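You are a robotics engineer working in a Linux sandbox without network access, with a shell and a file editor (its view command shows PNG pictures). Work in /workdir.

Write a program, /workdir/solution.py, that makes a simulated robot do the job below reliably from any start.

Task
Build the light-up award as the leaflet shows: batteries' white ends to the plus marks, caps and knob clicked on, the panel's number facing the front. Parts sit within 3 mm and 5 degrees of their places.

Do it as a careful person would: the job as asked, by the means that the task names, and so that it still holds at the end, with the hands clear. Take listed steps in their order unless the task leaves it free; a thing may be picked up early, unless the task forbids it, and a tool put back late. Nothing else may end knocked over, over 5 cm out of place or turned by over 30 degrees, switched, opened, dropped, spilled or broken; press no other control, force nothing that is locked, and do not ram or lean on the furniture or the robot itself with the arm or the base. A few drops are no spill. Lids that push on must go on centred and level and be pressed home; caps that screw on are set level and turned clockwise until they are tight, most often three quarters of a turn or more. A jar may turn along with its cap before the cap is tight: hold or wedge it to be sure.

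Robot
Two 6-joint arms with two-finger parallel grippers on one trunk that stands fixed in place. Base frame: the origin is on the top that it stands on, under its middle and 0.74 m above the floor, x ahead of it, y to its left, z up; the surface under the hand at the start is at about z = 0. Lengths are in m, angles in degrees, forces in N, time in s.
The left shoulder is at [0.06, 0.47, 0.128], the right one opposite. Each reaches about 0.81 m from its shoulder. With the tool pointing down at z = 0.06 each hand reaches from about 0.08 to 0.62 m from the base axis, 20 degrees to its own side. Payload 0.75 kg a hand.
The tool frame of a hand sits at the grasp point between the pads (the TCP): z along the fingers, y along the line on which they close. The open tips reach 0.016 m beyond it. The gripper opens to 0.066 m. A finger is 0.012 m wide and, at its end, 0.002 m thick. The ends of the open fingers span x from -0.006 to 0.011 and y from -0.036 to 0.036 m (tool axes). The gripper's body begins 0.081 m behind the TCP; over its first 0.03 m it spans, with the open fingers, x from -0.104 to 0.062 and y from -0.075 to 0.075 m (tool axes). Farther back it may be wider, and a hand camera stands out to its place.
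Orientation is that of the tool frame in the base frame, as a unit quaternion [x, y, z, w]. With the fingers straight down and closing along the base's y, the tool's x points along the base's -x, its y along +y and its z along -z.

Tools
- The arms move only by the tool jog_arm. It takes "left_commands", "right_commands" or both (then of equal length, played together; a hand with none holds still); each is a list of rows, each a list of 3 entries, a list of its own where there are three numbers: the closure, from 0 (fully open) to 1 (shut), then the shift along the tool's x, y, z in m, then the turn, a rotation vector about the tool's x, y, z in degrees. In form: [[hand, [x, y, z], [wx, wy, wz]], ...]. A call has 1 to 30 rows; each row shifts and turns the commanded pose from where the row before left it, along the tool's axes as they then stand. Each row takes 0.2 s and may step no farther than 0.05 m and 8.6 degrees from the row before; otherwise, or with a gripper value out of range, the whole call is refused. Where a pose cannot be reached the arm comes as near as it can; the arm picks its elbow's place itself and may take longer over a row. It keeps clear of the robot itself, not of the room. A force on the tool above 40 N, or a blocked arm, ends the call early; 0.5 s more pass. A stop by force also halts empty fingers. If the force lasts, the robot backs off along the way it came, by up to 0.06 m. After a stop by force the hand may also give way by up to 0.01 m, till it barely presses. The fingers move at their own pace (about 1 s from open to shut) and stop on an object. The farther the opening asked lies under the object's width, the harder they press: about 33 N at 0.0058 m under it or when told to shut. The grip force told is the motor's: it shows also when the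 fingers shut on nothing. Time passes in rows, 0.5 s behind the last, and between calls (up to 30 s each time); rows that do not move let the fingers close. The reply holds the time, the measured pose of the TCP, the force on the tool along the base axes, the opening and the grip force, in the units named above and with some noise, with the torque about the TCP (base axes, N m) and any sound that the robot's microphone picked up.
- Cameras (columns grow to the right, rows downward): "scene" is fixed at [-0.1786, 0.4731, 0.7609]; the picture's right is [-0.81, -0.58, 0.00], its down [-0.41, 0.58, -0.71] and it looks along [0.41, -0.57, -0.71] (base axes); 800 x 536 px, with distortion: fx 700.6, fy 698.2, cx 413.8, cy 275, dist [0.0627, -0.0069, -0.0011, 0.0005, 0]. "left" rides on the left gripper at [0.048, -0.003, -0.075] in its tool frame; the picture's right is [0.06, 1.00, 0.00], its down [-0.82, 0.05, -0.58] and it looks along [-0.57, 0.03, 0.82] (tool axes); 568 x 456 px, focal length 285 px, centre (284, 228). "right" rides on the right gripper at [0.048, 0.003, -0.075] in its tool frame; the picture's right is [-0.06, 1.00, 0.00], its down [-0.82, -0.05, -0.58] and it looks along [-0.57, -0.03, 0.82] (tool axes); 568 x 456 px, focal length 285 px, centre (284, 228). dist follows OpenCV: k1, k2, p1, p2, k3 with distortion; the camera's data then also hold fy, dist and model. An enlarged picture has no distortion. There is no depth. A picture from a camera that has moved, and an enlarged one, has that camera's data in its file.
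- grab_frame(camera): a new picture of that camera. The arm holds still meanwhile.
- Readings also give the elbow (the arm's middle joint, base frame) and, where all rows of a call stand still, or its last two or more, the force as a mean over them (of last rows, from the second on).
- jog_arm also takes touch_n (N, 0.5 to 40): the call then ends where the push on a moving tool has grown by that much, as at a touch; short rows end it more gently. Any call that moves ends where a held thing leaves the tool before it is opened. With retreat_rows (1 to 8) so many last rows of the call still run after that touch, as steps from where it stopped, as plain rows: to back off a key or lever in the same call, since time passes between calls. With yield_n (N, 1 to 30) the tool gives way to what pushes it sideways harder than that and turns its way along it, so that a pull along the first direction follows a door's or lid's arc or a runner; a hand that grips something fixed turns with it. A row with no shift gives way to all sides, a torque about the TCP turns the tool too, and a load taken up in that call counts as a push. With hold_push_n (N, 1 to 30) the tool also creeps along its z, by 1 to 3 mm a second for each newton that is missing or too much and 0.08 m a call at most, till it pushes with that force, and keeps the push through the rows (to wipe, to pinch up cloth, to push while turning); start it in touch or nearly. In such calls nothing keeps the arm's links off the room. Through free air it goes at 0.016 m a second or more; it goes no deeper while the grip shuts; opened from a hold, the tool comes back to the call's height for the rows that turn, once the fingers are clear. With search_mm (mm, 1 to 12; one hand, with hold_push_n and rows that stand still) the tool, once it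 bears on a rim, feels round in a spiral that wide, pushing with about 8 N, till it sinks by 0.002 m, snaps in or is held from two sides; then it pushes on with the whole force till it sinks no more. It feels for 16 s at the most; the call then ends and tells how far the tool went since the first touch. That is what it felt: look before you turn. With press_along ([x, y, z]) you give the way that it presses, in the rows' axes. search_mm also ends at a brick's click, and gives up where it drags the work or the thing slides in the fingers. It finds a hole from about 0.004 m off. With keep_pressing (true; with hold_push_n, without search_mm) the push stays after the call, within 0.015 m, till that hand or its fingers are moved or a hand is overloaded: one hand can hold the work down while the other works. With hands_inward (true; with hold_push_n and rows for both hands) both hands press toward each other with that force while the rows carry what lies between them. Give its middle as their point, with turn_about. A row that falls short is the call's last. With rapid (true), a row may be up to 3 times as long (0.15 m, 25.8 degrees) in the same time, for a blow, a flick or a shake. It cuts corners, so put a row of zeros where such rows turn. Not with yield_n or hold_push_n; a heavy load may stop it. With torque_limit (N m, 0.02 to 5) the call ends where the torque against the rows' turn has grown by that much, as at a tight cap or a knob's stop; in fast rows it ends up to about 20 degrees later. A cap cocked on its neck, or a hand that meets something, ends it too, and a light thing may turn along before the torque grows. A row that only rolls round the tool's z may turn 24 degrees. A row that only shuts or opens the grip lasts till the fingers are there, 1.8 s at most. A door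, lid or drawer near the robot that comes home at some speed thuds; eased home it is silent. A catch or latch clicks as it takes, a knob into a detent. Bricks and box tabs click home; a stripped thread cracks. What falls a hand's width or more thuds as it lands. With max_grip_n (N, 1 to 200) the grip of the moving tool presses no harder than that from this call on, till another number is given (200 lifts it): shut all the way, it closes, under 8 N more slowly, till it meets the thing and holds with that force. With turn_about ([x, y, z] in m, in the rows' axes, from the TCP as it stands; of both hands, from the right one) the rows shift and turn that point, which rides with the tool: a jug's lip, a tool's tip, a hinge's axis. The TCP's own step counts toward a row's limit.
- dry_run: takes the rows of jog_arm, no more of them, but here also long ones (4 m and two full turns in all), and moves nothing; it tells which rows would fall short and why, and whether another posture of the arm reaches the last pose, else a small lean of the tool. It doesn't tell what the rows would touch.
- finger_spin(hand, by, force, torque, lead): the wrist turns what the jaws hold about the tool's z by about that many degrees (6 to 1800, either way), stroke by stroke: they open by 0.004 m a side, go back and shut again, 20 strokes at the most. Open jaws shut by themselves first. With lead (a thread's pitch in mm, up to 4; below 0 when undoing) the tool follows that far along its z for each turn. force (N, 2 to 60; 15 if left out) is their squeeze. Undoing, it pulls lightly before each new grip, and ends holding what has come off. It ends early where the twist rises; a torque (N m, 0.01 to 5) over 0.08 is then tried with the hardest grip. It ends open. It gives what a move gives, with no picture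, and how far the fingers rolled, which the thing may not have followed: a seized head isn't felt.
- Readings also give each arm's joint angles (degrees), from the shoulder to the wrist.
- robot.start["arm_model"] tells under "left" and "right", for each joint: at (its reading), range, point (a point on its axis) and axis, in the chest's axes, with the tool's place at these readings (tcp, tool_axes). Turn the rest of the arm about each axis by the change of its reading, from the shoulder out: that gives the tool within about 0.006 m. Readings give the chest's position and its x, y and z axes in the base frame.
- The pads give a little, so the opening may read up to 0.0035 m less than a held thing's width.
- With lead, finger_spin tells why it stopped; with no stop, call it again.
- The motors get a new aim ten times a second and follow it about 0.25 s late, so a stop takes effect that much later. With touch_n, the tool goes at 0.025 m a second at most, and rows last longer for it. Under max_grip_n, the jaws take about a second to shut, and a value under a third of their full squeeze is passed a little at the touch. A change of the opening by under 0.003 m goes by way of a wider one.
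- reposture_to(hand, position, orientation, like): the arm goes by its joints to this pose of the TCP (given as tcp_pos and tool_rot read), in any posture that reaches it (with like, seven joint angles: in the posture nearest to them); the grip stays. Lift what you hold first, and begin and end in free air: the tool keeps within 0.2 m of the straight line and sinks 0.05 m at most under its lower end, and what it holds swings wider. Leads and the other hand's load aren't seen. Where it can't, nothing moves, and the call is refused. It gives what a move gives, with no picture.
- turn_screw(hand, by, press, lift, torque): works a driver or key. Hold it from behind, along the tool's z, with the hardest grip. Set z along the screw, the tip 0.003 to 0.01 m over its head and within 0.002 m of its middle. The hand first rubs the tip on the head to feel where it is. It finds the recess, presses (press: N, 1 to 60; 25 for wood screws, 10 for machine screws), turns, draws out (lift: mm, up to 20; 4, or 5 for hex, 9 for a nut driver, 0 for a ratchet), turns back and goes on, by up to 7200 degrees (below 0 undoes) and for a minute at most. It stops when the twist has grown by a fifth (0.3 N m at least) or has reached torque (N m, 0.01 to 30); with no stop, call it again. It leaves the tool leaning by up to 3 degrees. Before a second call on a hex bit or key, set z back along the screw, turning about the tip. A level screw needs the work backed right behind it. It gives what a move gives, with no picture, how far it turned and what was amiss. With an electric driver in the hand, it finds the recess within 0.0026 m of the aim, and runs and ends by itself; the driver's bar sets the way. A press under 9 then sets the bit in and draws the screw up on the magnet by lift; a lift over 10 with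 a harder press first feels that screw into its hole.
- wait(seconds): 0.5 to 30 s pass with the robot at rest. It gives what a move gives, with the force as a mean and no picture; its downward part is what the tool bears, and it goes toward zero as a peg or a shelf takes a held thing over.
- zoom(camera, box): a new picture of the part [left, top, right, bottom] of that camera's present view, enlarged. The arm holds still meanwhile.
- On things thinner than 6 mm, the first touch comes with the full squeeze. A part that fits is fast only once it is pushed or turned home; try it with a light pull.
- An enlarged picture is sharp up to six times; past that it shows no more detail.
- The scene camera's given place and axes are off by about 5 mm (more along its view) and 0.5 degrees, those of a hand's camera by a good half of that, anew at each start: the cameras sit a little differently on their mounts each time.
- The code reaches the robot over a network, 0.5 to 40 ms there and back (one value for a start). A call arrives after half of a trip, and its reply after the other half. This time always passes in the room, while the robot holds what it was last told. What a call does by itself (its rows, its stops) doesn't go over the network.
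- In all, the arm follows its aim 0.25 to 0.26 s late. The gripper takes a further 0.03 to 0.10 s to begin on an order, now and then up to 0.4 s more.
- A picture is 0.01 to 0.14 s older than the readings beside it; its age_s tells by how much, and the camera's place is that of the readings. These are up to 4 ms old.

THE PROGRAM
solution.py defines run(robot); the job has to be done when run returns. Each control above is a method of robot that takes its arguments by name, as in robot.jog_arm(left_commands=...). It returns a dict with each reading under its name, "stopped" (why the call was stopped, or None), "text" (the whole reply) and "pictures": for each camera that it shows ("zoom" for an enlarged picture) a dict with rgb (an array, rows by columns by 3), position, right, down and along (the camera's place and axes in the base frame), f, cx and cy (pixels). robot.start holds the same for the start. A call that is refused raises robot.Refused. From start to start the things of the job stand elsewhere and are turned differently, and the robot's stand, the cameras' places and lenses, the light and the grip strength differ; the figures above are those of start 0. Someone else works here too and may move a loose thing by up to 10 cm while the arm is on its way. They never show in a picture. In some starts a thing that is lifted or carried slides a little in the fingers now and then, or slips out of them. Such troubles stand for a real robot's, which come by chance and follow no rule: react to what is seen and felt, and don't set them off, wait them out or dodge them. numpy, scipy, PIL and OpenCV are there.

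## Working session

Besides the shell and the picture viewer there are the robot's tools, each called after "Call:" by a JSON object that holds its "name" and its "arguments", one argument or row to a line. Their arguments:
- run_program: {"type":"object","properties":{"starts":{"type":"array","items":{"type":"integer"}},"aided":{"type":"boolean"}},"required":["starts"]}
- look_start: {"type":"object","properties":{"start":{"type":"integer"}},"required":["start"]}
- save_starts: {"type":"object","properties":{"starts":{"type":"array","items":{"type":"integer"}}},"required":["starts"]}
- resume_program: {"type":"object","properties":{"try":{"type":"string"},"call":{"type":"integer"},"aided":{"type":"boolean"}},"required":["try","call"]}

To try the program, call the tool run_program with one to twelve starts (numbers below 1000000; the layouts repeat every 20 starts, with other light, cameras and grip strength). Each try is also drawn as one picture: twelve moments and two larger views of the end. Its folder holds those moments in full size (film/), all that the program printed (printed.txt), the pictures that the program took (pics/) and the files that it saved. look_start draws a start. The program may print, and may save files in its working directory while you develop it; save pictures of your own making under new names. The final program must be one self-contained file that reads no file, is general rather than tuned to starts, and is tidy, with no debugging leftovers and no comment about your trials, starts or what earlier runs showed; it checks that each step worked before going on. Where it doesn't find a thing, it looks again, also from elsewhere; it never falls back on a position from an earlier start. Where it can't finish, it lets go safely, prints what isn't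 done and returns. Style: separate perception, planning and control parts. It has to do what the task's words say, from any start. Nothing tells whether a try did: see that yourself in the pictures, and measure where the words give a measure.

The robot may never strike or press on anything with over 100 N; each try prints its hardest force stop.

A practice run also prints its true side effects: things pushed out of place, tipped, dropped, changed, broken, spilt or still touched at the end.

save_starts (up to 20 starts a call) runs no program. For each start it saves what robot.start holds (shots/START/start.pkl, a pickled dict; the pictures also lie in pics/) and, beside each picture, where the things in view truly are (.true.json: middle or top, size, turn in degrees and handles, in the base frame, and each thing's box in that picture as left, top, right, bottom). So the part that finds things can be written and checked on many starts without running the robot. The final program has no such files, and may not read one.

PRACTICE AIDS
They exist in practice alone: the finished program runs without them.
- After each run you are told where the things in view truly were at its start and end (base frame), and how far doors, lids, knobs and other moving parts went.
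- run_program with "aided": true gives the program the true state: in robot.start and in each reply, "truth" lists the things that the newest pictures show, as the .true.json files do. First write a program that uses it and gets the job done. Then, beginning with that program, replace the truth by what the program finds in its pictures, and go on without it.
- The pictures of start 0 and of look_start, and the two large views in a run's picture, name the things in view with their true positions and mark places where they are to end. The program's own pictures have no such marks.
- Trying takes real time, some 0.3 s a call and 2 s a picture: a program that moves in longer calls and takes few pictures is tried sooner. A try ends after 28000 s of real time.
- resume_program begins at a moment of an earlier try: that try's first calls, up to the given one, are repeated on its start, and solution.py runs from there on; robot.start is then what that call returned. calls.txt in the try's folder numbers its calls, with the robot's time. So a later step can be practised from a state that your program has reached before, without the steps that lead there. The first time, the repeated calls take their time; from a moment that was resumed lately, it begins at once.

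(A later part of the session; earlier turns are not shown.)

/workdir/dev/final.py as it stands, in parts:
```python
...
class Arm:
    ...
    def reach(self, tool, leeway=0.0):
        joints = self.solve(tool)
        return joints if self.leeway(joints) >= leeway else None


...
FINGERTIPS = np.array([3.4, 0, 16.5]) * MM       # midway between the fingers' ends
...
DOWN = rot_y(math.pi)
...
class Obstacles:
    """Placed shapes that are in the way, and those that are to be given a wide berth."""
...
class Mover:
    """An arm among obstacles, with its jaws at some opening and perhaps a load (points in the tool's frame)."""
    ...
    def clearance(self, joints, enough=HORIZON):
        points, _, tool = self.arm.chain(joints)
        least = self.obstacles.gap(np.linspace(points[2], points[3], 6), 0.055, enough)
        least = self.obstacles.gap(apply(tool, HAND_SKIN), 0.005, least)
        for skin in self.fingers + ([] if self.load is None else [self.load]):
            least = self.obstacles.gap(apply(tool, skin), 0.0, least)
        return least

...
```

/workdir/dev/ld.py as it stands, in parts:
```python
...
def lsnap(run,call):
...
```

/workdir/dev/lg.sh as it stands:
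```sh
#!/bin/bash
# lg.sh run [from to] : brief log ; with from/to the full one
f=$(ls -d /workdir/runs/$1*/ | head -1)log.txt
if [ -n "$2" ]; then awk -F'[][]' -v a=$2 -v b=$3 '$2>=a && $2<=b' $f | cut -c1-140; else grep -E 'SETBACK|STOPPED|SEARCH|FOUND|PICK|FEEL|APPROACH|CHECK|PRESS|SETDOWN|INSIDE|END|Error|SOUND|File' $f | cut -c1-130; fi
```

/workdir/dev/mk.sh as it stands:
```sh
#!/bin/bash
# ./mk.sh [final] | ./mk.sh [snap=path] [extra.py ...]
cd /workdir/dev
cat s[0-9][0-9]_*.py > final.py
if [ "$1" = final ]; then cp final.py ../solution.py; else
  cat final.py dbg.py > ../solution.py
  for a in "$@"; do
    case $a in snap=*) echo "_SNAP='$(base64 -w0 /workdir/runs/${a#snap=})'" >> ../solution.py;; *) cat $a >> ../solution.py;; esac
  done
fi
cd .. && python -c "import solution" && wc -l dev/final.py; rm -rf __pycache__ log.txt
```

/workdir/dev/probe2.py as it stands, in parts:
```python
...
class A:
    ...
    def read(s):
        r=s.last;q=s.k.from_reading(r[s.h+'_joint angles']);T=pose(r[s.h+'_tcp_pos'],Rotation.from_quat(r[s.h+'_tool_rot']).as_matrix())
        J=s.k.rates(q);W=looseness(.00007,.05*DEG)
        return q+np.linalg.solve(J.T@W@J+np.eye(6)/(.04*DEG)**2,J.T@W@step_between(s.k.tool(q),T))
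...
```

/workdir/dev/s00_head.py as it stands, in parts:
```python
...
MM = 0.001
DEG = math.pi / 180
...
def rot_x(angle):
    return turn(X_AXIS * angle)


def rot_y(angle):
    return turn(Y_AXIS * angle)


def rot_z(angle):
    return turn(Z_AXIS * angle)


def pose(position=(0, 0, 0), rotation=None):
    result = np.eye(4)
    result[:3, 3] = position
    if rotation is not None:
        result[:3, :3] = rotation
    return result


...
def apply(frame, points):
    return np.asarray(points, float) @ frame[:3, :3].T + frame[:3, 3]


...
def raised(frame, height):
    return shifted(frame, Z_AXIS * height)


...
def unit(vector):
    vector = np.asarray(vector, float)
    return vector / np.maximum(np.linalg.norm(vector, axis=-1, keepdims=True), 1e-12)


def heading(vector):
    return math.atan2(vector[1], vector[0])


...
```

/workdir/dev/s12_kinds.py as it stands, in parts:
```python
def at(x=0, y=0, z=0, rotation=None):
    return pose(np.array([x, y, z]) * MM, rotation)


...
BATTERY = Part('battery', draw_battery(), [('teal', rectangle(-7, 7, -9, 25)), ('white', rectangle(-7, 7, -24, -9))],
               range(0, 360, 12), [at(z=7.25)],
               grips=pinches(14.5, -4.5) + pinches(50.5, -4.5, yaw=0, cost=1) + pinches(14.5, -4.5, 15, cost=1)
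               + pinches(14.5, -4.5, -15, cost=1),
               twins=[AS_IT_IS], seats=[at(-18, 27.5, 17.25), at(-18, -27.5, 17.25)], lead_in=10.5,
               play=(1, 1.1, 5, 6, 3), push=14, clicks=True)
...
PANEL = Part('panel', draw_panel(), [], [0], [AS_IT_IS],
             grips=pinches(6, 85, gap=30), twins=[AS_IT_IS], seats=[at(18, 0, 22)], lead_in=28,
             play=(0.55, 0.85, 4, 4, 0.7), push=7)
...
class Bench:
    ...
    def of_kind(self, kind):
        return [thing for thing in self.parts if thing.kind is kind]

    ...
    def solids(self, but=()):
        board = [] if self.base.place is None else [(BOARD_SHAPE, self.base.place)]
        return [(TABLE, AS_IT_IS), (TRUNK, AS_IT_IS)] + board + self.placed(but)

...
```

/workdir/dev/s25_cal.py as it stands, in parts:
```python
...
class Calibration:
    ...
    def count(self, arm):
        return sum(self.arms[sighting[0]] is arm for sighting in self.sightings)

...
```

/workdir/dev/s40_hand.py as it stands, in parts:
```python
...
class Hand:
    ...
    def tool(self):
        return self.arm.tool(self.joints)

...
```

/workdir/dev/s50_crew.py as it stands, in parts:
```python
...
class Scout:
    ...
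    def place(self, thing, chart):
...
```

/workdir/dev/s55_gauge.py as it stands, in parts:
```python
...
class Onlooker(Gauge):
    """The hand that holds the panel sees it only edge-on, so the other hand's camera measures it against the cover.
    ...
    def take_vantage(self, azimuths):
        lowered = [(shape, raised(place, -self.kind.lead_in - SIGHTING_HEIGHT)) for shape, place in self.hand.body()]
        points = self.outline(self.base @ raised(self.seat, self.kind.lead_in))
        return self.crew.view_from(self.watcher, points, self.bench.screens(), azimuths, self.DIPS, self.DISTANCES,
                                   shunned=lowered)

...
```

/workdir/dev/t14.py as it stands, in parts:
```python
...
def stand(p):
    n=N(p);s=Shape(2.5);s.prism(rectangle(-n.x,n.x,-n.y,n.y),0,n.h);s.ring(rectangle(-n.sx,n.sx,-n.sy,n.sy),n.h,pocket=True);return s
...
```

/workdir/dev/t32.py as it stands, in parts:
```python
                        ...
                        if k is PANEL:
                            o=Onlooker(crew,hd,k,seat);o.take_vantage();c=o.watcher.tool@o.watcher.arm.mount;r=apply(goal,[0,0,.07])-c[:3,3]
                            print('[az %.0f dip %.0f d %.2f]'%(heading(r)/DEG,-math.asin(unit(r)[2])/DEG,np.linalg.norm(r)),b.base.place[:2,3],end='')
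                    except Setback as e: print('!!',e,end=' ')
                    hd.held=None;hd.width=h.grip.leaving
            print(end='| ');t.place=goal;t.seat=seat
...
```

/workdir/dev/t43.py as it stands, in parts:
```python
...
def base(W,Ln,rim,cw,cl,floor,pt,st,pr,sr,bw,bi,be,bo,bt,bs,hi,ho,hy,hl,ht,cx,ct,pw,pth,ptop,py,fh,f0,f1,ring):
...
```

```bash
cd /workdir/dev && python - <<'EOF'
def sub(f,a,b,n=1):
    s=open(f).read();assert s.count(a)==n,(f,a,s.count(a));open(f,'w').write(s.replace(a,b))
sub('s55_gauge.py','''                                   shunned=lowered)''','''                                   shunned=lowered + [(PANEL.shape, self.base @ self.seat)])''')
sub('t32.py','''o=Onlooker(crew,hd,k,seat);o.take_vantage();c=o.watcher.tool@o.watcher.arm.mount;r=apply(goal,[0,0,.07])-c[:3,3]
                            print('[az %.0f dip %.0f d %.2f]'%(heading(r)/DEG,-math.asin(unit(r)[2])/DEG,np.linalg.norm(r)),b.base.place[:2,3],end='')''',
'''o=Onlooker(crew,hd,k,seat)
                            for az in o.vantages+o.vantages[::-1]:
                                j=o.watcher.joints;t1=time.time();ok=o.take_vantage(az);c=o.watcher.tool@o.watcher.arm.mount;r=apply(goal,[0,0,.07])-c[:3,3]
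                                print('[%s az %.0f dip %.0f d %.2f dq %.0f %.1fs]'%(ok,heading(r)/DEG,-math.asin(unit(r)[2])/DEG,np.linalg.norm(r),np.abs(j-o.watcher.joints).max()/DEG,time.time()-t1),end='')''')
EOF
(python t32.py 0 > /tmp/a.txt 2>&1 &  python t32.py 1 > /tmp/b.txt 2>&1; wait); cat /tmp/a.txt /tmp/b.txt | sed 's/^\([0-9]*\):.*| \([lr][0-9/.]* \[\)/\1: \2/' | cut -c1-200; grep -c '!!' /tmp/a.txt /tmp/b.txt
```

```text
0: l0/0.1 [True az 56 dip 30 d 0.28 dq 99 0.7s][True az 104 dip 31 d 0.31 dq 151 1.0s][True az 104 dip 31 d 0.31 dq 0 0.1s][True az 56 dip 30 d 0.28 dq 151 0.9s]| 9s
2: l0/0.1 [True az 56 dip 30 d 0.28 dq 99 0.7s][True az 104 dip 31 d 0.31 dq 151 1.2s][True az 104 dip 31 d 0.31 dq 0 0.1s][True az 56 dip 30 d 0.28 dq 151 1.1s]| 6s
4: l0/0.1 [True az 56 dip 30 d 0.28 dq 99 0.7s][True az 104 dip 31 d 0.31 dq 151 1.0s][True az 104 dip 31 d 0.31 dq 0 0.1s][True az 56 dip 30 d 0.28 dq 151 1.0s]| 8s
6: l35/3.3 [True az 49 dip 29 d 0.28 dq 95 0.1s][True az 103 dip 32 d 0.22 dq 164 0.0s][True az 103 dip 32 d 0.22 dq 0 0.0s][True az 49 dip 29 d 0.28 dq 164 0.1s]| 8s
8: l10/0.6 [True az 56 dip 23 d 0.27 dq 135 0.1s][True az 103 dip 32 d 0.22 dq 210 0.1s][True az 103 dip 32 d 0.22 dq 0 0.0s][True az 56 dip 23 d 0.27 dq 210 0.1s]| 8s
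10: l35/3.3 [True az 49 dip 29 d 0.28 dq 95 0.1s][True az 104 dip 31 d 0.26 dq 154 0.2s][True az 104 dip 31 d 0.26 dq 0 0.0s][True az 49 dip 29 d 0.28 dq 154 0.3s]| 4s
12: l0/0.1 [True az 57 dip 29 d 0.33 dq 74 0.1s][True az 104 dip 31 d 0.31 dq 67 0.3s][True az 104 dip 31 d 0.31 dq 0 0.1s][True az 57 dip 29 d 0.33 dq 67 0.3s]| 4s
14: l35/3.3 [True az 49 dip 29 d 0.28 dq 95 0.1s][True az 103 dip 32 d 0.22 dq 164 0.0s][True az 103 dip 32 d 0.22 dq 0 0.0s][True az 49 dip 29 d 0.28 dq 164 0.1s]| 3s
16: l28/2.1 [True az 56 dip 30 d 0.28 dq 81 0.0s][True az 104 dip 31 d 0.26 dq 139 0.1s][True az 104 dip 31 d 0.26 dq 0 0.0s][True az 56 dip 30 d 0.28 dq 139 0.1s]| 4s
18: l35/3.3 [True az 49 dip 29 d 0.28 dq 95 0.1s][True az 104 dip 31 d 0.26 dq 154 0.3s][True az 104 dip 31 d 0.26 dq 0 0.0s][True az 49 dip 29 d 0.28 dq 154 0.3s]| 7s
1: l35/3.3 [True az 49 dip 29 d 0.28 dq 95 0.1s][True az 104 dip 31 d 0.26 dq 154 0.2s][True az 104 dip 31 d 0.26 dq 0 0.0s][True az 49 dip 29 d 0.28 dq 154 0.3s]| 3s
3: l0/0.1 [True az 56 dip 30 d 0.28 dq 99 0.7s][True az 104 dip 31 d 0.31 dq 151 0.9s][True az 104 dip 31 d 0.31 dq 0 0.1s][True az 56 dip 30 d 0.28 dq 151 0.9s]| 6s
5: l0/0.1 [True az 56 dip 30 d 0.28 dq 99 0.7s][True az 104 dip 31 d 0.31 dq 151 1.0s][True az 104 dip 31 d 0.31 dq 0 0.1s][True az 56 dip 30 d 0.28 dq 151 0.9s]| 6s
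7: l0/0.1 [True az 56 dip 30 d 0.28 dq 99 0.8s][True az 104 dip 31 d 0.31 dq 151 1.0s][True az 104 dip 31 d 0.31 dq 0 0.1s][True az 56 dip 30 d 0.28 dq 151 1.0s]| 6s
9: l0/0.1 [True az 56 dip 30 d 0.28 dq 101 0.0s][True az 104 dip 31 d 0.26 dq 166 0.5s][True az 104 dip 31 d 0.26 dq 0 0.0s][True az 56 dip 30 d 0.28 dq 166 0.4s]| 6s
11: l35/3.3 [True az 49 dip 29 d 0.28 dq 95 0.1s][True az 103 dip 32 d 0.22 dq 164 0.0s][True az 103 dip 32 d 0.22 dq 0 0.0s][True az 49 dip 29 d 0.28 dq 164 0.1s]| 9s
13: l0/0.1 [True az 57 dip 29 d 0.33 dq 74 0.1s][True az 104 dip 31 d 0.31 dq 67 0.3s][True az 104 dip 31 d 0.31 dq 0 0.1s][True az 57 dip 29 d 0.33 dq 67 0.3s]| 4s
15: l0/0.1 [True az 56 dip 30 d 0.28 dq 99 0.8s][True az 104 dip 31 d 0.31 dq 151 1.2s][True az 104 dip 31 d 0.31 dq 0 0.1s][True az 56 dip 30 d 0.28 dq 151 1.2s]| 7s
17: l0/0.1 [True az 56 dip 30 d 0.28 dq 99 0.7s][True az 104 dip 31 d 0.31 dq 151 1.2s][True az 104 dip 31 d 0.31 dq 0 0.1s][True az 56 dip 30 d 0.28 dq 151 1.2s]| 14s
19: l0/0.1 [True az 56 dip 30 d 0.28 dq 99 0.7s][True az 104 dip 31 d 0.31 dq 151 0.9s][True az 104 dip 31 d 0.31 dq 0 0.1s][True az 56 dip 30 d 0.28 dq 151 1.0s]| 5s
/tmp/a.txt:0
/tmp/b.txt:0
```

```bash
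cd /workdir/dev && ./mk.sh snap=026_start153/snap_349.pkl
```

```text
2306 dev/final.py
```

Call:
{"name": "resume_program", "arguments": {
  "try": "026_start153",
  "call": 349
}}

```text
start 153: the program ran to its end; ended at 760 s after 86 calls; force stops 0; side effects: none; picture: runs/031_start153/film.png
truly, at the start (base frame, m): led bar middle [0.311, 0.394, 0.023], turned -130.0 degrees; slotted cover middle [0.335, -0.15, 0.033], turned -79.0 degrees; engraved panel middle [0.442, 0.35, 0.082], turned -90.0 degrees; teal battery middle [0.345, 0.273, 0.022], turned 72.0 degrees; teal battery middle [0.168, 0.201, 0.022], turned -139.0 degrees; dome cap middle [0.228, -0.065, 0.022], turned -124.0 degrees; dome cap middle [0.242, -0.14, 0.022], turned -90.0 degrees; dimmer knob middle [0.228, -0.219, 0.023], turned -148.0 degrees; light base middle [0.307, 0.1, 0.038], turned -90.0 degrees; light kit board middle [0.327, 0.1, 0.019], turned -90.0 degrees
truly, at the end (base frame, m): slotted cover middle [0.309, 0.1, 0.054], turned -90.0 degrees; engraved panel middle [0.327, 0.099, 0.104], turned -90.0 degrees; dome cap middle [0.326, 0.181, 0.058], turned 31.0 degrees; dome cap middle [0.326, 0.019, 0.058], turned 120.0 degrees; dimmer knob middle [0.28, 0.019, 0.06], turned -17.0 degrees
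The award is built.
```

```bash
cd /workdir/dev && grep -vE '^\[[0-9]+\]     ' ../runs/031_start153/log.txt | cut -c1-130
```

```text
[349] INSTALL panel [18.  0. 22.] cpu 1
[349] PICK panel left final tilt 0 cost 0.1 [440.35 353.13  15.  ]
[351] NEWKEY left_mean force [0.26, 0.09, -0.4]
[351] NEWKEY right_mean force [5.95, 0.96, 3.46]
[354]   fit#1 stand sup 0.83 n 191 d [ 1.1 -0.2  0.5  0.2  0.2  0.1] sd [0.44 0.18 0.43]
[356]   aimed [-0.19  0.8   0.78  0.14 -0.76 -0.05]
[365]   fit#2 cover sup 0.90 n 615 d [ 3.7  1.3  0.4  0.1 -0.6 -0.6] sd [0.19 0.19 0.23]
[370]   fit#3 cover sup 0.91 n 585 d [ 1.3  1.5  0.8 -0.4 -0.5 -0.2] sd [0.09 0.29 0.22]
[370]   fit#4 panel sup 0.65 n 627 d [-0.7 -1.1 -0.8  0.1 -0.3 -0.1] sd [0.06 0.14 0.06]
[370]   fit#5 panel sup 0.65 n 627 d [-0.7 -1.1 -0.8  0.1 -0.3 -0.1] sd [0.06 0.14 0.06]
[370]   SEEN [-1.26 -1.36 50.38  0.18  0.16  0.3 ]
[372]   aimed [-0.91  0.27  1.48 -0.16  0.19  0.2 ]
[379]   fit#6 cover sup 0.80 n 582 d [ 1.   1.8  0.3 -0.4 -0.5 -0.2] sd [0.08 0.27 0.21]
[384]   fit#7 cover sup 0.76 n 615 d [ 3.7  1.2  0.6  0.  -0.6 -0.6] sd [0.19 0.19 0.24]
[384]   fit#8 panel sup 0.65 n 637 d [ 0.4 -0.2  0.2 -0.   0.2 -0. ] sd [0.05 0.14 0.07]
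[384]   fit#9 panel sup 0.65 n 637 d [ 0.4 -0.2  0.2 -0.   0.2 -0. ] sd [0.05 0.14 0.07]
[384]   SEEN [ 0.57  0.33 31.15 -0.14 -0.36 -0.15]
[401] FEEL True 17 [-0.14 -0.04  2.69 -0.33  0.26  0.21]
[412] APPROACH True left 0.1
[417]   fit#10 cover sup 0.88 n 615 d [ 3.9  0.   0.   0.1 -0.6 -0.7] sd [0.17 0.17 0.22]
[422]   fit#11 cover sup 0.78 n 581 d [ 1.3  0.1  1.  -0.4 -0.6 -0.2] sd [0.07 0.24 0.19]
[422]   fit#12 panel sup 0.58 n 465 d [ 0.6 -0.5  0.5  0.   0.1  0. ] sd [0.09 0.26 0.08]
[422]   fit#13 panel sup 0.58 n 465 d [ 0.6 -0.5  0.5  0.   0.1  0. ] sd [0.09 0.26 0.08]
[422]   SEEN [ 0.6  -0.47  0.54  0.01  0.14  0.04]
[422] CHECK panel [ 0.76 -0.48  0.54  0.01  0.14  0.04]
[427]   fit#14 cover sup 0.87 n 587 d [ 1.6  0.9  1.1 -0.2 -0.5 -0.3] sd [0.09 0.25 0.21]
[431]   fit#15 cover sup 0.85 n 615 d [ 3.9 -0.   0.3  0.1 -0.6 -0.7] sd [0.18 0.18 0.22]
[431]   fit#16 panel sup 0.63 n 538 d [ 0.6 -0.7  0.5 -0.1  0.1 -0. ] sd [0.1  0.24 0.07]
[431]   fit#17 panel sup 0.63 n 538 d [ 0.6 -0.7  0.5 -0.1  0.1 -0. ] sd [0.1  0.24 0.07]
[431]   SEEN [ 0.59 -0.68  0.48 -0.08  0.12 -0.01]
[431] CHECK panel [ 0.73 -0.59  0.48 -0.08  0.12 -0.01]
[435] END calls 435
[435] END cpu 5
```

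```bash
cd /workdir/dev && ./mk.sh && cat > ok.py <<'EOF'
import sys,glob,re,os
for d in sorted(glob.glob('/workdir/runs/%s*/'%sys.argv[1])):
    L=open(d+'log.txt').read()
    print(os.path.basename(d[:-1]),'calls',re.findall(r'END calls (\d+)',L),'feelfail',L.count('FEEL False'),'appfail',L.count('APPROACH False'),'press',L.count('PRESS'),'|',' / '.join(l.strip() for l in open(d+'printed.txt'))[:600])
EOF
```

```text
2306 dev/final.py
```

Call:
{"name": "run_program", "arguments": {
  "starts": [160,161,162,163,164,165,166,167,168,169,170,171]
}}

```text
start 160: the program ran to its end; ended at 844 s after 481 calls; force stops 0; side effects: none; picture: runs/032_start160/film.png
truly, at the start (base frame, m): led bar middle [0.349, -0.019, 0.023], turned -111.0 degrees; slotted cover middle [0.308, -0.314, 0.033], turned 93.0 degrees; engraved panel middle [0.392, 0.25, 0.082], turned -90.0 degrees; teal battery middle [0.351, 0.218, 0.022], turned -109.0 degrees; teal battery middle [0.253, 0.266, 0.022], turned 111.0 degrees; dome cap middle [0.199, -0.165, 0.022], turned 152.0 degrees; dome cap middle [0.192, -0.24, 0.022], turned -90.0 degrees; dimmer knob middle [0.206, -0.292, 0.023], turned -56.0 degrees; light base middle [0.257, 0.0, 0.038], turned -90.0 degrees; light kit board middle [0.277, 0.0, 0.019], turned -90.0 degrees; light-up award leaflet middle [0.569, -0.022, 0.133], turned -92.0 degrees
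truly, at the end (base frame, m): led bar middle [0.275, 0.002, 0.029], turned -90.0 degrees; slotted cover middle [0.258, 0.0, 0.054], turned -90.0 degrees; engraved panel middle [0.276, 0.0, 0.104], turned -90.0 degrees; teal battery middle [0.239, 0.029, 0.034], turned -90.0 degrees; dome cap middle [0.275, 0.082, 0.058], turned 6.0 degrees; dome cap middle [0.275, -0.08, 0.058], turned -45.0 degrees; dimmer knob middle [0.229, -0.08, 0.06], turned -54.0 degrees
While fitting the LED bar, it is no longer where it was seen.
The award is built.

start 161: the program ran to its end; ended at 692 s after 437 calls; force stops 0; side effects: none; picture: runs/032_start161/film.png
truly, at the start (base frame, m): led bar middle [0.284, 0.208, 0.023], turned -130.0 degrees; slotted cover middle [0.433, -0.433, 0.032], turned -142.0 degrees; engraved panel middle [0.492, 0.15, 0.082], turned -90.0 degrees; teal battery middle [0.185, 0.113, 0.007], turned -52.0 degrees; teal battery middle [0.18, -0.191, 0.007], turned 64.0 degrees; dome cap middle [0.278, -0.276, 0.022], turned 111.0 degrees; dome cap middle [0.292, -0.34, 0.022], turned -90.0 degrees; dimmer knob middle [0.292, -0.41, 0.023], turned -90.0 degrees; light base middle [0.357, -0.1, 0.038], turned -90.0 degrees; light kit board middle [0.377, -0.1, 0.019], turned -90.0 degrees; light-up award leaflet middle [0.664, -0.113, 0.133], turned -90.0 degrees
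truly, at the end (base frame, m): led bar middle [0.375, -0.1, 0.029], turned 90.0 degrees; slotted cover middle [0.357, -0.101, 0.054], turned -90.0 degrees; engraved panel middle [0.375, -0.102, 0.104], turned -90.0 degrees; dome cap middle [0.375, -0.02, 0.058], turned -20.0 degrees; dome cap middle [0.374, -0.182, 0.058], turned -42.0 degrees; dimmer knob middle [0.328, -0.182, 0.06], turned -58.0 degrees
The award is built.

start 162: the program ran to its end; ended at 940 s after 531 calls; force stops 0; side effects: none; picture: runs/032_start162/film.png
truly, at the start (base frame, m): led bar middle [0.298, 0.159, 0.023], turned -42.0 degrees; slotted cover middle [0.329, -0.319, 0.033], turned -147.0 degrees; engraved panel middle [0.392, 0.25, 0.082], turned -90.0 degrees; teal battery middle [0.405, 0.126, 0.022], turned 28.0 degrees; teal battery middle [0.145, -0.113, 0.022], turned 164.0 degrees; dome cap middle [0.192, -0.18, 0.022], turned -90.0 degrees; dome cap middle [0.191, -0.256, 0.022], turned 91.0 degrees; dimmer knob middle [0.192, -0.31, 0.023], turned -90.0 degrees; light base middle [0.257, 0.0, 0.038], turned -90.0 degrees; light kit board middle [0.277, 0.0, 0.019], turned -90.0 degrees; light-up award leaflet middle [0.558, 0.019, 0.133], turned -91.0 degrees
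truly, at the end (base frame, m): led bar middle [0.273, 0.001, 0.029], turned -90.0 degrees; slotted cover middle [0.256, 0.002, 0.054], turned -90.0 degrees; engraved panel middle [0.274, 0.001, 0.104], turned -90.0 degrees; teal battery middle [0.238, -0.026, 0.032], turned -90.0 degrees; teal battery middle [0.238, 0.029, 0.032], turned -90.0 degrees; dome cap middle [0.274, 0.082, 0.058], turned 160.0 degrees; dome cap middle [0.274, -0.08, 0.058], turned 136.0 degrees; dimmer knob middle [0.228, -0.08, 0.06], turned -76.0 degrees
While fitting the LED bar, the left arm stopped: stopped in row 8 (left hand): the held thing left the tool; the commanded pose is now the measured one.
While fitting the LED bar, the left arm stopped: stopped in row 1 (left hand): the held thing left the tool; the commanded pose is now the measured one.
While fitting the LED bar, the left arm stopped: stopped in row 9 (left hand): the held thing left the tool; the commanded pose is now the measured one.
The award is built.

start 163: the program ran to its end; ended at 776 s after 432 calls; force stops 0; side effects: none; picture: runs/032_start163/film.png
truly, at the start (base frame, m): led bar middle [0.365, 0.065, 0.023], turned 83.0 degrees; slotted cover middle [0.338, -0.319, 0.033], turned 30.0 degrees; engraved panel middle [0.392, 0.25, 0.082], turned -90.0 degrees; teal battery middle [0.134, -0.048, 0.022], turned -6.0 degrees; teal battery middle [0.175, 0.259, 0.022], turned 68.0 degrees; dome cap middle [0.174, -0.09, 0.022], turned 68.0 degrees; dome cap middle [0.192, -0.24, 0.022], turned -90.0 degrees; dimmer knob middle [0.192, -0.31, 0.023], turned -90.0 degrees; light base middle [0.257, 0.0, 0.038], turned -90.0 degrees; light kit board middle [0.277, 0.0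, 0.019], turned -90.0 degrees; light-up award leaflet middle [0.558, 0.0, 0.133], turned -90.0 degrees
truly, at the end (base frame, m): led bar middle [0.274, 0.001, 0.029], turned 89.0 degrees; slotted cover middle [0.256, 0.0, 0.054], turned -90.0 degrees; engraved panel middle [0.274, 0.0, 0.104], turned -90.0 degrees; dome cap middle [0.274, 0.082, 0.058], turned -11.0 degrees; dome cap middle [0.274, -0.08, 0.058], turned -42.0 degrees; dimmer knob middle [0.228, -0.08, 0.06], turned 45.0 degrees
The award is built.

start 164: the program ran to its end; ended at 568 s after 263 calls; force stops 0; side effects: none; picture: runs/032_start164/film.png
truly, at the start (base frame, m): led bar middle [0.346, -0.079, 0.023], turned 82.0 degrees; slotted cover middle [0.352, -0.323, 0.033], turned 73.0 degrees; engraved panel middle [0.392, 0.25, 0.082], turned -90.0 degrees; teal battery middle [0.473, 0.279, 0.007], turned -70.0 degrees; teal battery middle [0.365, 0.091, 0.022], turned 161.0 degrees; dome cap middle [0.191, -0.141, 0.022], turned -69.0 degrees; dome cap middle [0.201, -0.228, 0.022], turned 51.0 degrees; dimmer knob middle [0.192, -0.31, 0.023], turned -90.0 degrees; light base middle [0.257, 0.0, 0.038], turned -90.0 degrees; light kit board middle [0.277, 0.0, 0.019], turned -90.0 degrees; light-up award leaflet middle [0.563, -0.048, 0.133], turned -92.0 degrees
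truly, at the end (base frame, m): led bar middle [0.276, 0.002, 0.029], turned 90.0 degrees; slotted cover middle [0.352, -0.323, 0.033], turned 73.0 degrees; engraved panel middle [0.392, 0.25, 0.082], turned -90.0 degrees; teal battery middle [0.473, 0.224, 0.007], turned -70.0 degrees; teal battery middle [0.239, 0.029, 0.032], turned -90.0 degrees; dome cap middle [0.191, -0.141, 0.022], turned -69.0 degrees; dome cap middle [0.201, -0.228, 0.022], turned 51.0 degrees
While fitting the battery, it is no longer where it was seen.
While fitting the battery, no hand can get at it.
While fitting the battery, no hand can get at it.
While fitting the battery, no hand can get at it.
While fitting the battery, no hand can get at it.
While fitting the battery, no hand can get at it.
While fitting the battery, no hand can get at it.
While fitting the battery, no hand can get at it.
While fitting the battery, no hand can get at it.
While fitting the battery, no hand can get at it.
Giving up: fitting the battery did not work.
Not built in: battery, cover, cap, cap, knob, panel.

start 165: the program ran to its end; ended at 832 s after 483 calls; force stops 0; side effects: none; picture: runs/032_start165/film.png
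truly, at the start (base frame, m): led bar middle [0.188, 0.309, 0.023], turned 6.0 degrees; slotted cover middle [0.368, -0.271, 0.034], turned 57.0 degrees; engraved panel middle [0.392, 0.25, 0.082], turned -90.0 degrees; teal battery middle [0.212, -0.131, 0.022], turned 162.0 degrees; teal battery middle [0.182, 0.112, 0.022], turned 98.0 degrees; dome cap middle [0.192, -0.18, 0.022], turned -90.0 degrees; dome cap middle [0.204, -0.226, 0.022], turned -99.0 degrees; dimmer knob middle [0.208, -0.263, 0.023], turned 81.0 degrees; light base middle [0.257, 0.0, 0.038], turned -90.0 degrees; light kit board middle [0.277, 0.0, 0.019], turned -90.0 degrees; light-up award leaflet middle [0.572, 0.0, 0.133], turned -90.0 degrees
truly, at the end (base frame, m): led bar middle [0.275, 0.001, 0.029], turned 90.0 degrees; slotted cover middle [0.257, 0.0, 0.054], turned -90.0 degrees; engraved panel middle [0.275, 0.001, 0.104], turned -89.0 degrees; teal battery middle [0.239, 0.028, 0.032], turned -90.0 degrees; teal battery middle [0.239, -0.027, 0.032], turned -90.0 degrees; dome cap middle [0.275, 0.082, 0.058], turned 166.0 degrees; dome cap middle [0.275, -0.08, 0.058], turned -55.0 degrees; dimmer knob middle [0.229, -0.081, 0.06], turned 57.0 degrees
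While fitting the battery, the left arm stopped: stopped in row 9 (left hand): the held thing left the tool; the commanded pose is now the measured one.
The award is built.

start 166: the program ran to its end; ended at 904 s after 538 calls; force stops 0; side effects: none; picture: runs/032_start166/film.png
truly, at the start (base frame, m): led bar middle [0.574, 0.209, 0.007], turned 77.0 degrees; slotted cover middle [0.432, -0.386, 0.034], turned 139.0 degrees; engraved panel middle [0.492, 0.15, 0.082], turned -90.0 degrees; teal battery middle [0.263, -0.087, 0.022], turned 162.0 degrees; teal battery middle [0.397, 0.174, 0.022], turned -139.0 degrees; dome cap middle [0.277, -0.164, 0.022], turned 89.0 degrees; dome cap middle [0.292, -0.34, 0.022], turned -90.0 degrees; dimmer knob middle [0.292, -0.41, 0.023], turned -90.0 degrees; light base middle [0.357, -0.1, 0.038], turned -90.0 degrees; light kit board middle [0.377, -0.1, 0.019], turned -90.0 degrees; light-up award leaflet middle [0.661, -0.088, 0.133], turned -92.0 degrees
truly, at the end (base frame, m): led bar middle [0.374, -0.101, 0.029], turned 90.0 degrees; slotted cover middle [0.357, -0.101, 0.054], turned -90.0 degrees; engraved panel middle [0.375, -0.102, 0.104], turned -90.0 degrees; teal battery middle [0.338, -0.073, 0.032], turned -90.0 degrees; dome cap middle [0.374, -0.02, 0.058], turned -18.0 degrees; dome cap middle [0.374, -0.182, 0.058], turned 167.0 degrees; dimmer knob middle [0.328, -0.182, 0.06], turned -61.0 degrees
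While fitting the battery, it is no longer where it was seen.
The award is built.

start 167: the program ran to its end; ended at 764 s after 449 calls; force stops 0; side effects: none; picture: runs/032_start167/film.png
truly, at the start (base frame, m): led bar middle [0.343, 0.172, 0.023], turned -96.0 degrees; slotted cover middle [0.31, -0.226, 0.034], turned 89.0 degrees; engraved panel middle [0.392, 0.25, 0.082], turned -90.0 degrees; teal battery middle [0.227, 0.291, 0.022], turned 49.0 degrees; teal battery middle [0.426, 0.131, 0.022], turned -132.0 degrees; dome cap middle [0.193, -0.207, 0.022], turned 105.0 degrees; dome cap middle [0.192, -0.24, 0.022], turned -90.0 degrees; dimmer knob middle [0.192, -0.31, 0.023], turned -90.0 degrees; light base middle [0.257, 0.0, 0.038], turned -90.0 degrees; light kit board middle [0.277, 0.0, 0.019], turned -90.0 degrees; light-up award leaflet middle [0.577, 0.018, 0.133], turned -92.0 degrees
truly, at the end (base frame, m): led bar middle [0.276, 0.0, 0.029], turned 89.0 degrees; slotted cover middle [0.258, 0.001, 0.054], turned -90.0 degrees; engraved panel middle [0.275, 0.002, 0.104], turned -90.0 degrees; teal battery middle [0.24, 0.028, 0.032], turned -90.0 degrees; teal battery middle [0.239, -0.027, 0.034], turned -90.0 degrees; dome cap middle [0.276, 0.081, 0.058], turned -52.0 degrees; dome cap middle [0.275, -0.081, 0.058], turned -45.0 degrees; dimmer knob middle [0.229, -0.08, 0.06], turned -77.0 degrees
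The award is built.

start 168: the program ran to its end; ended at 947 s after 560 calls; force stops 0; side effects: none; picture: runs/032_start168/film.png
truly, at the start (base frame, m): led bar middle [0.184, 0.238, 0.007], turned 67.0 degrees; slotted cover middle [0.428, -0.315, 0.033], turned -127.0 degrees; engraved panel middle [0.492, 0.25, 0.082], turned -90.0 degrees; teal battery middle [0.535, 0.143, 0.022], turned 11.0 degrees; teal battery middle [0.231, 0.136, 0.022], turned -164.0 degrees; dome cap middle [0.279, -0.098, 0.022], turned -100.0 degrees; dome cap middle [0.292, -0.24, 0.022], turned -90.0 degrees; dimmer knob middle [0.292, -0.31, 0.023], turned -90.0 degrees; light base middle [0.357, 0.0, 0.038], turned -90.0 degrees; light kit board middle [0.377, 0.0, 0.019], turned -90.0 degrees; light-up award leaflet middle [0.675, 0.038, 0.133], turned -91.0 degrees
truly, at the end (base frame, m): led bar middle [0.376, -0.001, 0.029], turned -90.0 degrees; slotted cover middle [0.358, 0.0, 0.054], turned -90.0 degrees; engraved panel middle [0.376, 0.0, 0.104], turned -90.0 degrees; dome cap middle [0.376, 0.081, 0.058], turned -175.0 degrees; dome cap middle [0.376, -0.081, 0.058], turned 153.0 degrees; dimmer knob middle [0.33, -0.081, 0.06], turned 169.0 degrees
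The award is built.

start 169: the program ran to its end; ended at 1175 s after 826 calls; force stops 0; side effects: none; picture: runs/032_start169/film.png
truly, at the start (base frame, m): led bar middle [0.427, 0.41, 0.023], turned 48.0 degrees; slotted cover middle [0.451, -0.119, 0.034], turned 94.0 degrees; engraved panel middle [0.492, 0.35, 0.082], turned -90.0 degrees; teal battery middle [0.22, 0.246, 0.022], turned -14.0 degrees; teal battery middle [0.155, 0.274, 0.007], turned -73.0 degrees; dome cap middle [0.285, -0.034, 0.022], turned -119.0 degrees; dome cap middle [0.304, -0.085, 0.022], turned 82.0 degrees; dimmer knob middle [0.304, -0.22, 0.023], turned 149.0 degrees; light base middle [0.357, 0.1, 0.038], turned -90.0 degrees
truly, at the end (base frame, m): led bar middle [0.375, 0.099, 0.029], turned 90.0 degrees; slotted cover middle [0.356, 0.1, 0.054], turned -90.0 degrees; engraved panel middle [0.373, 0.1, 0.104], turned -90.0 degrees; dome cap middle [0.375, 0.181, 0.058], turned 95.0 degrees; dome cap middle [0.375, 0.019, 0.058], turned -163.0 degrees; dimmer knob middle [0.329, 0.019, 0.06], turned 44.0 degrees
While bringing in the LED bar, the left arm cannot reach its goal.
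While fitting the LED bar, it does not go in.
While fitting the LED bar, it is not down in its seat.
The award is built.

start 170: the program ran to its end; ended at 695 s after 459 calls; force stops 0; side effects: none; picture: runs/032_start170/film.png
truly, at the start (base frame, m): led bar middle [0.422, 0.203, 0.023], turned 113.0 degrees; slotted cover middle [0.465, -0.316, 0.034], turned -91.0 degrees; engraved panel middle [0.492, 0.15, 0.082], turned -90.0 degrees; teal battery middle [0.476, 0.029, 0.022], turned 24.0 degrees; teal battery middle [0.254, -0.141, 0.022], turned -68.0 degrees; dome cap middle [0.279, -0.278, 0.022], turned -172.0 degrees; dome cap middle [0.292, -0.34, 0.022], turned -90.0 degrees; dimmer knob middle [0.292, -0.41, 0.023], turned -90.0 degrees; light base middle [0.357, -0.1, 0.038], turned -90.0 degrees; light kit board middle [0.377, -0.1, 0.019], turned -90.0 degrees; light-up award leaflet middle [0.66, -0.09, 0.133], turned -89.0 degrees
truly, at the end (base frame, m): led bar middle [0.377, -0.101, 0.029], turned 90.0 degrees; slotted cover middle [0.359, -0.1, 0.054], turned -90.0 degrees; engraved panel middle [0.377, -0.1, 0.104], turned -90.0 degrees; teal battery middle [0.34, -0.073, 0.032], turned -90.0 degrees; dome cap middle [0.376, -0.019, 0.058], turned 53.0 degrees; dome cap middle [0.376, -0.181, 0.058], turned -46.0 degrees; dimmer knob middle [0.33, -0.181, 0.06], turned -59.0 degrees
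The award is built.

start 171: the program ran to its end; ended at 686 s after 435 calls; force stops 0; side effects: none; picture: runs/032_start171/film.png
truly, at the start (base frame, m): led bar middle [0.234, 0.174, 0.023], turned -46.0 degrees; slotted cover middle [0.379, -0.443, 0.031], turned 84.0 degrees; engraved panel middle [0.492, 0.15, 0.082], turned -90.0 degrees; teal battery middle [0.517, -0.048, 0.022], turned -40.0 degrees; teal battery middle [0.489, 0.02, 0.022], turned 5.0 degrees; dome cap middle [0.273, -0.202, 0.022], turned -74.0 degrees; dome cap middle [0.284, -0.249, 0.022], turned -62.0 degrees; dimmer knob middle [0.284, -0.365, 0.023], turned 70.0 degrees; light base middle [0.357, -0.1, 0.038], turned -90.0 degrees; light kit board middle [0.377, -0.1, 0.019], turned -90.0 degrees; light-up award leaflet middle [0.667, -0.054, 0.133], turned -87.0 degrees
truly, at the end (base frame, m): led bar middle [0.376, -0.101, 0.029], turned 90.0 degrees; slotted cover middle [0.358, -0.101, 0.054], turned -90.0 degrees; engraved panel middle [0.376, -0.101, 0.104], turned -90.0 degrees; teal battery middle [0.34, -0.128, 0.032], turned -90.0 degrees; teal battery middle [0.34, -0.073, 0.033], turned -90.0 degrees; dome cap middle [0.375, -0.02, 0.058], turned 135.0 degrees; dome cap middle [0.376, -0.182, 0.058], turned -33.0 degrees; dimmer knob middle [0.33, -0.182, 0.06], turned 87.0 degrees
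The award is built.
```

```bash
cd /workdir/dev && python ok.py 032 | cut -c1-75; for r in 160 167 171; do echo == $r; ./lg.sh 032_start$r | grep -B4 -E 'CHECK battery' | grep -E 'PICK|APPR|CHECK'; grep INSIDE ../runs/032_start$r/log.txt; done; ./lg.sh 032_start164 | tail -32 | head -14; ./lg.sh 032_start169 | head -40
```

```text
032_start160 calls ['481'] feelfail 0 appfail 0 press 0 | While fitting the
032_start161 calls ['437'] feelfail 0 appfail 1 press 0 | The award is buil
032_start162 calls ['531'] feelfail 0 appfail 0 press 0 | While fitting the
032_start163 calls ['432'] feelfail 0 appfail 0 press 0 | The award is buil
032_start164 calls ['263'] feelfail 0 appfail 0 press 0 | While fitting the
032_start165 calls ['483'] feelfail 0 appfail 0 press 0 | While fitting the
032_start166 calls ['538'] feelfail 0 appfail 1 press 0 | While fitting the
032_start167 calls ['449'] feelfail 0 appfail 0 press 0 | The award is buil
032_start168 calls ['560'] feelfail 0 appfail 0 press 0 | The award is buil
032_start169 calls ['826'] feelfail 5 appfail 5 press 0 | While bringing in
032_start170 calls ['459'] feelfail 0 appfail 1 press 0 | The award is buil
032_start171 calls ['435'] feelfail 0 appfail 0 press 0 | The award is buil
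== 160
[133] PICK battery left final tilt 0 cost 0.6 [243.53 270.    22.25]
[174] APPROACH True left 2.0
[177] CHECK battery [0.48 0.22 1.89 1.55 0.   0.01]
[196] PICK battery right final tilt 0 cost 0.4 [146.21   2.18  20.84]
[229] APPROACH True left 0.1
[232] CHECK battery [ 0.45 -0.1  -0.36 -0.51  0.   -0.03]
[235] INSIDE LED bar [ 0.34  0.58  0.2  -0.17  0.06  0.1 ]
[235] INSIDE battery [ 0.42 -0.42  1.84  0.26  0.    0.02]
== 167
[127] PICK battery left final tilt 0 cost 0.3 [228.29 289.53  22.25]
[160] APPROACH True left 0.2
[163] CHECK battery [0.57 0.05 0.05 1.21 0.   0.09]
[163] PICK battery left final tilt 10 cost 0.9 [427.82 129.06  22.25]
[202] APPROACH True left 1.3
[205] CHECK battery [ 0.3   0.08  1.22  0.88 -0.   -0.2 ]
[211] INSIDE LED bar [ 0.63 -0.85  0.39 -0.65  0.1  -0.16]
[211] INSIDE battery [ 0.34 -0.18 -0.42 -0.58 -0.    0.03]
== 171
[126] PICK battery left final tilt 20 cost 2.3 [486.91  16.05  22.25]
[163] APPROACH True left -1.0
[166] CHECK battery [ 0.61  0.26  1.41  0.74 -0.   -0.6 ]
[166] PICK battery left final tilt 35 cost 3.9 [515.75 -53.42  22.25]
[208] APPROACH True left 0.8
[211] CHECK battery [ 0.06  1.38  1.1   0.13 -0.   -0.23]
[217] INSIDE LED bar [ 0.55 -0.43  0.57 -0.71 -0.1  -0.04]
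[217] INSIDE battery [ 0.27  0.29 -0.19  2.59 -0.02 -0.96]
[217] INSIDE battery [ 0.38 -0.24 -0.05 -2.14  0.   -0.08]
[163] PICK battery left STOP tilt 0 cost 3.5 [472.49 275.88   7.25]
[167] SETBACK it is no longer where it was seen
[167] SEARCH battery
[177] FOUND battery [470.84 221.7    7.25]
[177] SETBACK no hand can get at it
[177] SEARCH battery
[187] FOUND battery [470.48 220.65   7.25]
[187] SETBACK no hand can get at it
[187] SEARCH battery
[197] FOUND battery [471.46 222.44   7.25]
[197] SETBACK no hand can get at it
[197] SEARCH battery
[208] FOUND battery [470.73 221.95   7.25]
[208] SETBACK no hand can get at it
[80] PICK LED bar left final tilt 10 cost 1.1 [425.04 417.56  15.  ]
[137] FEEL False 32 [-0.46  1.08  1.51  1.24  3.89 -0.17]
[137] APPROACH False left 5.0
[183] FEEL False 28 [-0.08 -0.22 -0.43  0.77  3.16 -0.11]
[183] APPROACH False left 6.9
[245] FEEL False 50 [-0.19  0.16  0.75  1.55  4.65  0.07]
[245] APPROACH False left 5.8
[309] FEEL False 50 [ 0.74  0.08 -3.9   4.98  9.57  0.32]
[309] APPROACH False left 10.4
[371] FEEL False 52 [-0.31 -1.19  0.56  1.31  4.17  0.44]
[371] APPROACH False left 5.9
[374] SETBACK the left arm cannot reach its goal
[376] SETBACK it does not go in
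[377] SETDOWN
[384] SEARCH LED bar
[395] FOUND LED bar [447.71 431.16  15.  ]
[395] PICK LED bar left final tilt 10 cost 1.2 [447.71 431.16  15.  ]
[426] FEEL True 5 [-0.15  0.48  3.73  0.38  0.23  0.28]
[431] APPROACH True left 2.0
[434] CHECK LED bar [ 0.97 -3.29  3.91 -2.92 -0.09  0.2 ]
[434] SETBACK it is not down in its seat
[434] PICK LED bar left final tilt 3 cost 3.0 [376.02 101.02  24.92]
[466] FEEL True 11 [-0.04 -1.24  3.23 -0.05  0.4  -0.05]
[472] APPROACH True left 0.3
[475] CHECK LED bar [ 0.71 -0.76 -0.06  0.28 -0.41 -0.2 ]
[475] PICK battery left final tilt 0 cost 0.3 [221.07 252.45  22.25]
[504] FEEL True 6 [-0.46 -1.08  4.98 -0.21  0.11  0.09]
[507] SOUND snap
[508] APPROACH True left 0.6
[511] CHECK battery [ 0.23  0.19  1.39 -2.95 -0.    0.09]
[511] PICK battery left final tilt 0 cost 0.3 [152.74 281.12   7.25]
[539] FEEL True 8 [ 0.05 -1.    4.17 -0.26 -0.31  0.12]
[542] SOUND snap
[542] APPROACH True left 1.1
[545] CHECK battery [ 0.48  0.07  1.12  0.31 -0.   -0.26]
[545] PICK cover left STOP tilt 42 cost 6.9 [ 451.81 -113.23   23.69]
[554] SETDOWN
[568] PICK cover left final tilt 1 cost 0.1 [360.94 406.81  12.79]
[572] INSIDE LED bar [ 0.64 -0.89  0.44 -0.42  0.08 -0.14]
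[572] INSIDE battery [ 0.48  0.18  1.29  1.82 -0.01 -0.62]
```

View /workdir/runs/032_start164/film.png

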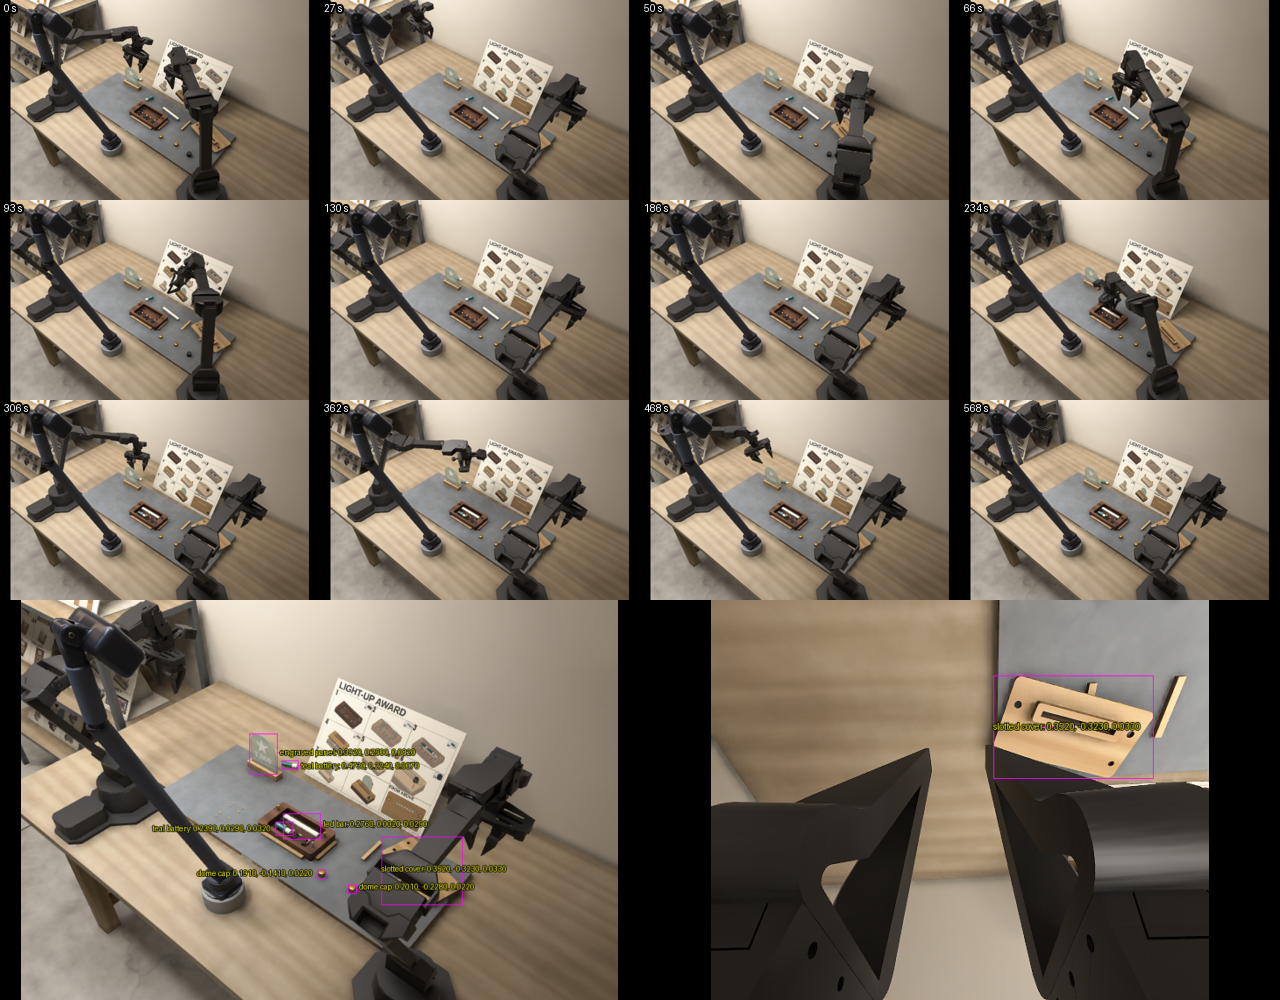

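```bash
cd /workdir/dev && ls ../runs/032_start164/snap* | tr '\n' ' ' && cat > t82.py <<'EOF'
exec(open('ld.py').read())
b=lsnap('032_start164',187);B=b.bench;t=[t for t in B.of_kind(BATTERY) if t.seat is None][0]
print(t.place[:3,3],heading(t.place[:3,1])/DEG,B.leaflet.place[:3,3],B.stand.place[:3,3])
ob=Obstacles(B.solids(but=[t]));arm=b.crew.arms[0]
for name,w,yaw in(('across',14.5,90),('along',50.5,0)):
  for side in(0,180):
    print(name,side)
    for roll in (-30,-20,-10,0,10,20,30):
        row=[]
        for tilt in range(-60,61,10):
            g=at(0,0,-4.5+5*abs(math.sin(tilt*DEG))+ (w/2+9)*abs(math.sin(roll*DEG))*0.5,rot_z((yaw+side)*DEG)@DOWN)@at(rotation=rot_x(roll*DEG)@rot_y(tilt*DEG))@pose(-FINGERTIPS)
            m=Mover(arm,ob,(w+14)*MM);tool=t.place@g
            P=[arm.reach(raised(tool,h),2*DEG) for h in(0,4*MM,.02,.05)]
            row.append('   --' if any(p is None for p in P) else '%5.0f'%(min(m.clearance(p) for p in P[1:])/MM))
        print('%4d'%roll,''.join(row))
EOF
python t82.py
```

```text
../runs/032_start164/snap_122.pkl ../runs/032_start164/snap_163.pkl ../runs/032_start164/snap_167.pkl ../runs/032_start164/snap_177.pkl ../runs/032_start164/snap_187.pkl ../runs/032_start164/snap_197.pkl ../runs/032_start164/snap_208.pkl ../runs/032_start164/snap_219.pkl ../runs/032_start164/snap_231.pkl ../runs/032_start164/snap_241.pkl ../runs/032_start164/snap_251.pkl ../runs/032_start164/snap_82.pkl [0.47 0.22 0.01] 109.89411859253954 [ 0.46 -0.04  0.  ] [0.39 0.25 0.01]
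across 0
 -30    --   --   --   --   --  -10    3    3    3    3   -7  -23  -45
 -20    --   --   --   --  -40  -11    4    4    4    3   -6  -22  -47
 -10    --   --   --  -31  -22  -10    5    2   -4   -7   -8  -20  -46
   0    --   --   --  -22  -12   -2   -8   -7   -7   -7   -7  -18  -44
  10    --   --  -26  -13   -1   -7   -5   -8   -8   -7   -9  -20  -46
  20    --   --  -24   -9   -7   -8   -8   -8   --   --   --  -22  -47
  30    --  -31   --   --   --   --   --   --   --   --   --  -23  -45
across 180
 -30    --   --   --   --   --   -8   -8   -7  -13  -37  -50   --   --
 -20    --   -8   --   --   --   -7   -7   -7  -23  -44  -52   --   --
 -10   -10   -8   -7   -8   -7   -6   -6  -15  -33  -51  -55   --   --
   0   -11   -8   -6   -8   -8   -8  -14  -29  -44  -54   --   --   --
  10   -10   -7   -7   -7   -3  -18  -31  -42  -53   --   --   --   --
  20    -8   -6   -3    4   -3  -21  -40  -56  -63   --   --   --   --
  30    -7    1    3    3   -2  -21  -41  -57   --   --   --   --   --
along 0
 -30   -12   -6   -5  -17  -20  -27  -42   --   --   --   --   --   --
 -20   -12   -7   -5   -8   -4  -16  -32  -34  -36   --   --   --   --
 -10   -11   -8   -8   -8   -6   -5  -21  -22  -19  -21   --   --   --
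   0   -11   -8   -8   -8   -8   -6   -7   -6   -7   -6   -5   --   --
  10   -11  -11   -8   -8   -8   -8    4    4    4    4    4  -19   --
  20   -12  -11  -11   --   --   -8   -3    1    1    1    1  -19   --
  30    --   --   --   --   --   -8   -7   -2   -2   -2   -1  -18   --
along 180
 -30    --   -1   --   --   --   --   -8   --   --   --   --  -18  -41
 -20    --    1    1    1   -7   -7   -7   -8   --   --   -9  -19  -44
 -10    --    4    4    4   -4   -8   -7   -8   -8   -7   -8  -19  -45
   0    --   --   -6   -7   -4   -7   -8   -7   -7   -8   -8  -18  -44
  10    --   --   --  -20  -19  -21  -17   -7   -7   -7   -7  -19  -45
  20    --   --   --   --  -39  -36  -28  -13   -6   -7   -9  -19  -44
  30    --   --   --   --   --   --  -38  -23  -10   -7  -10  -18  -41
```

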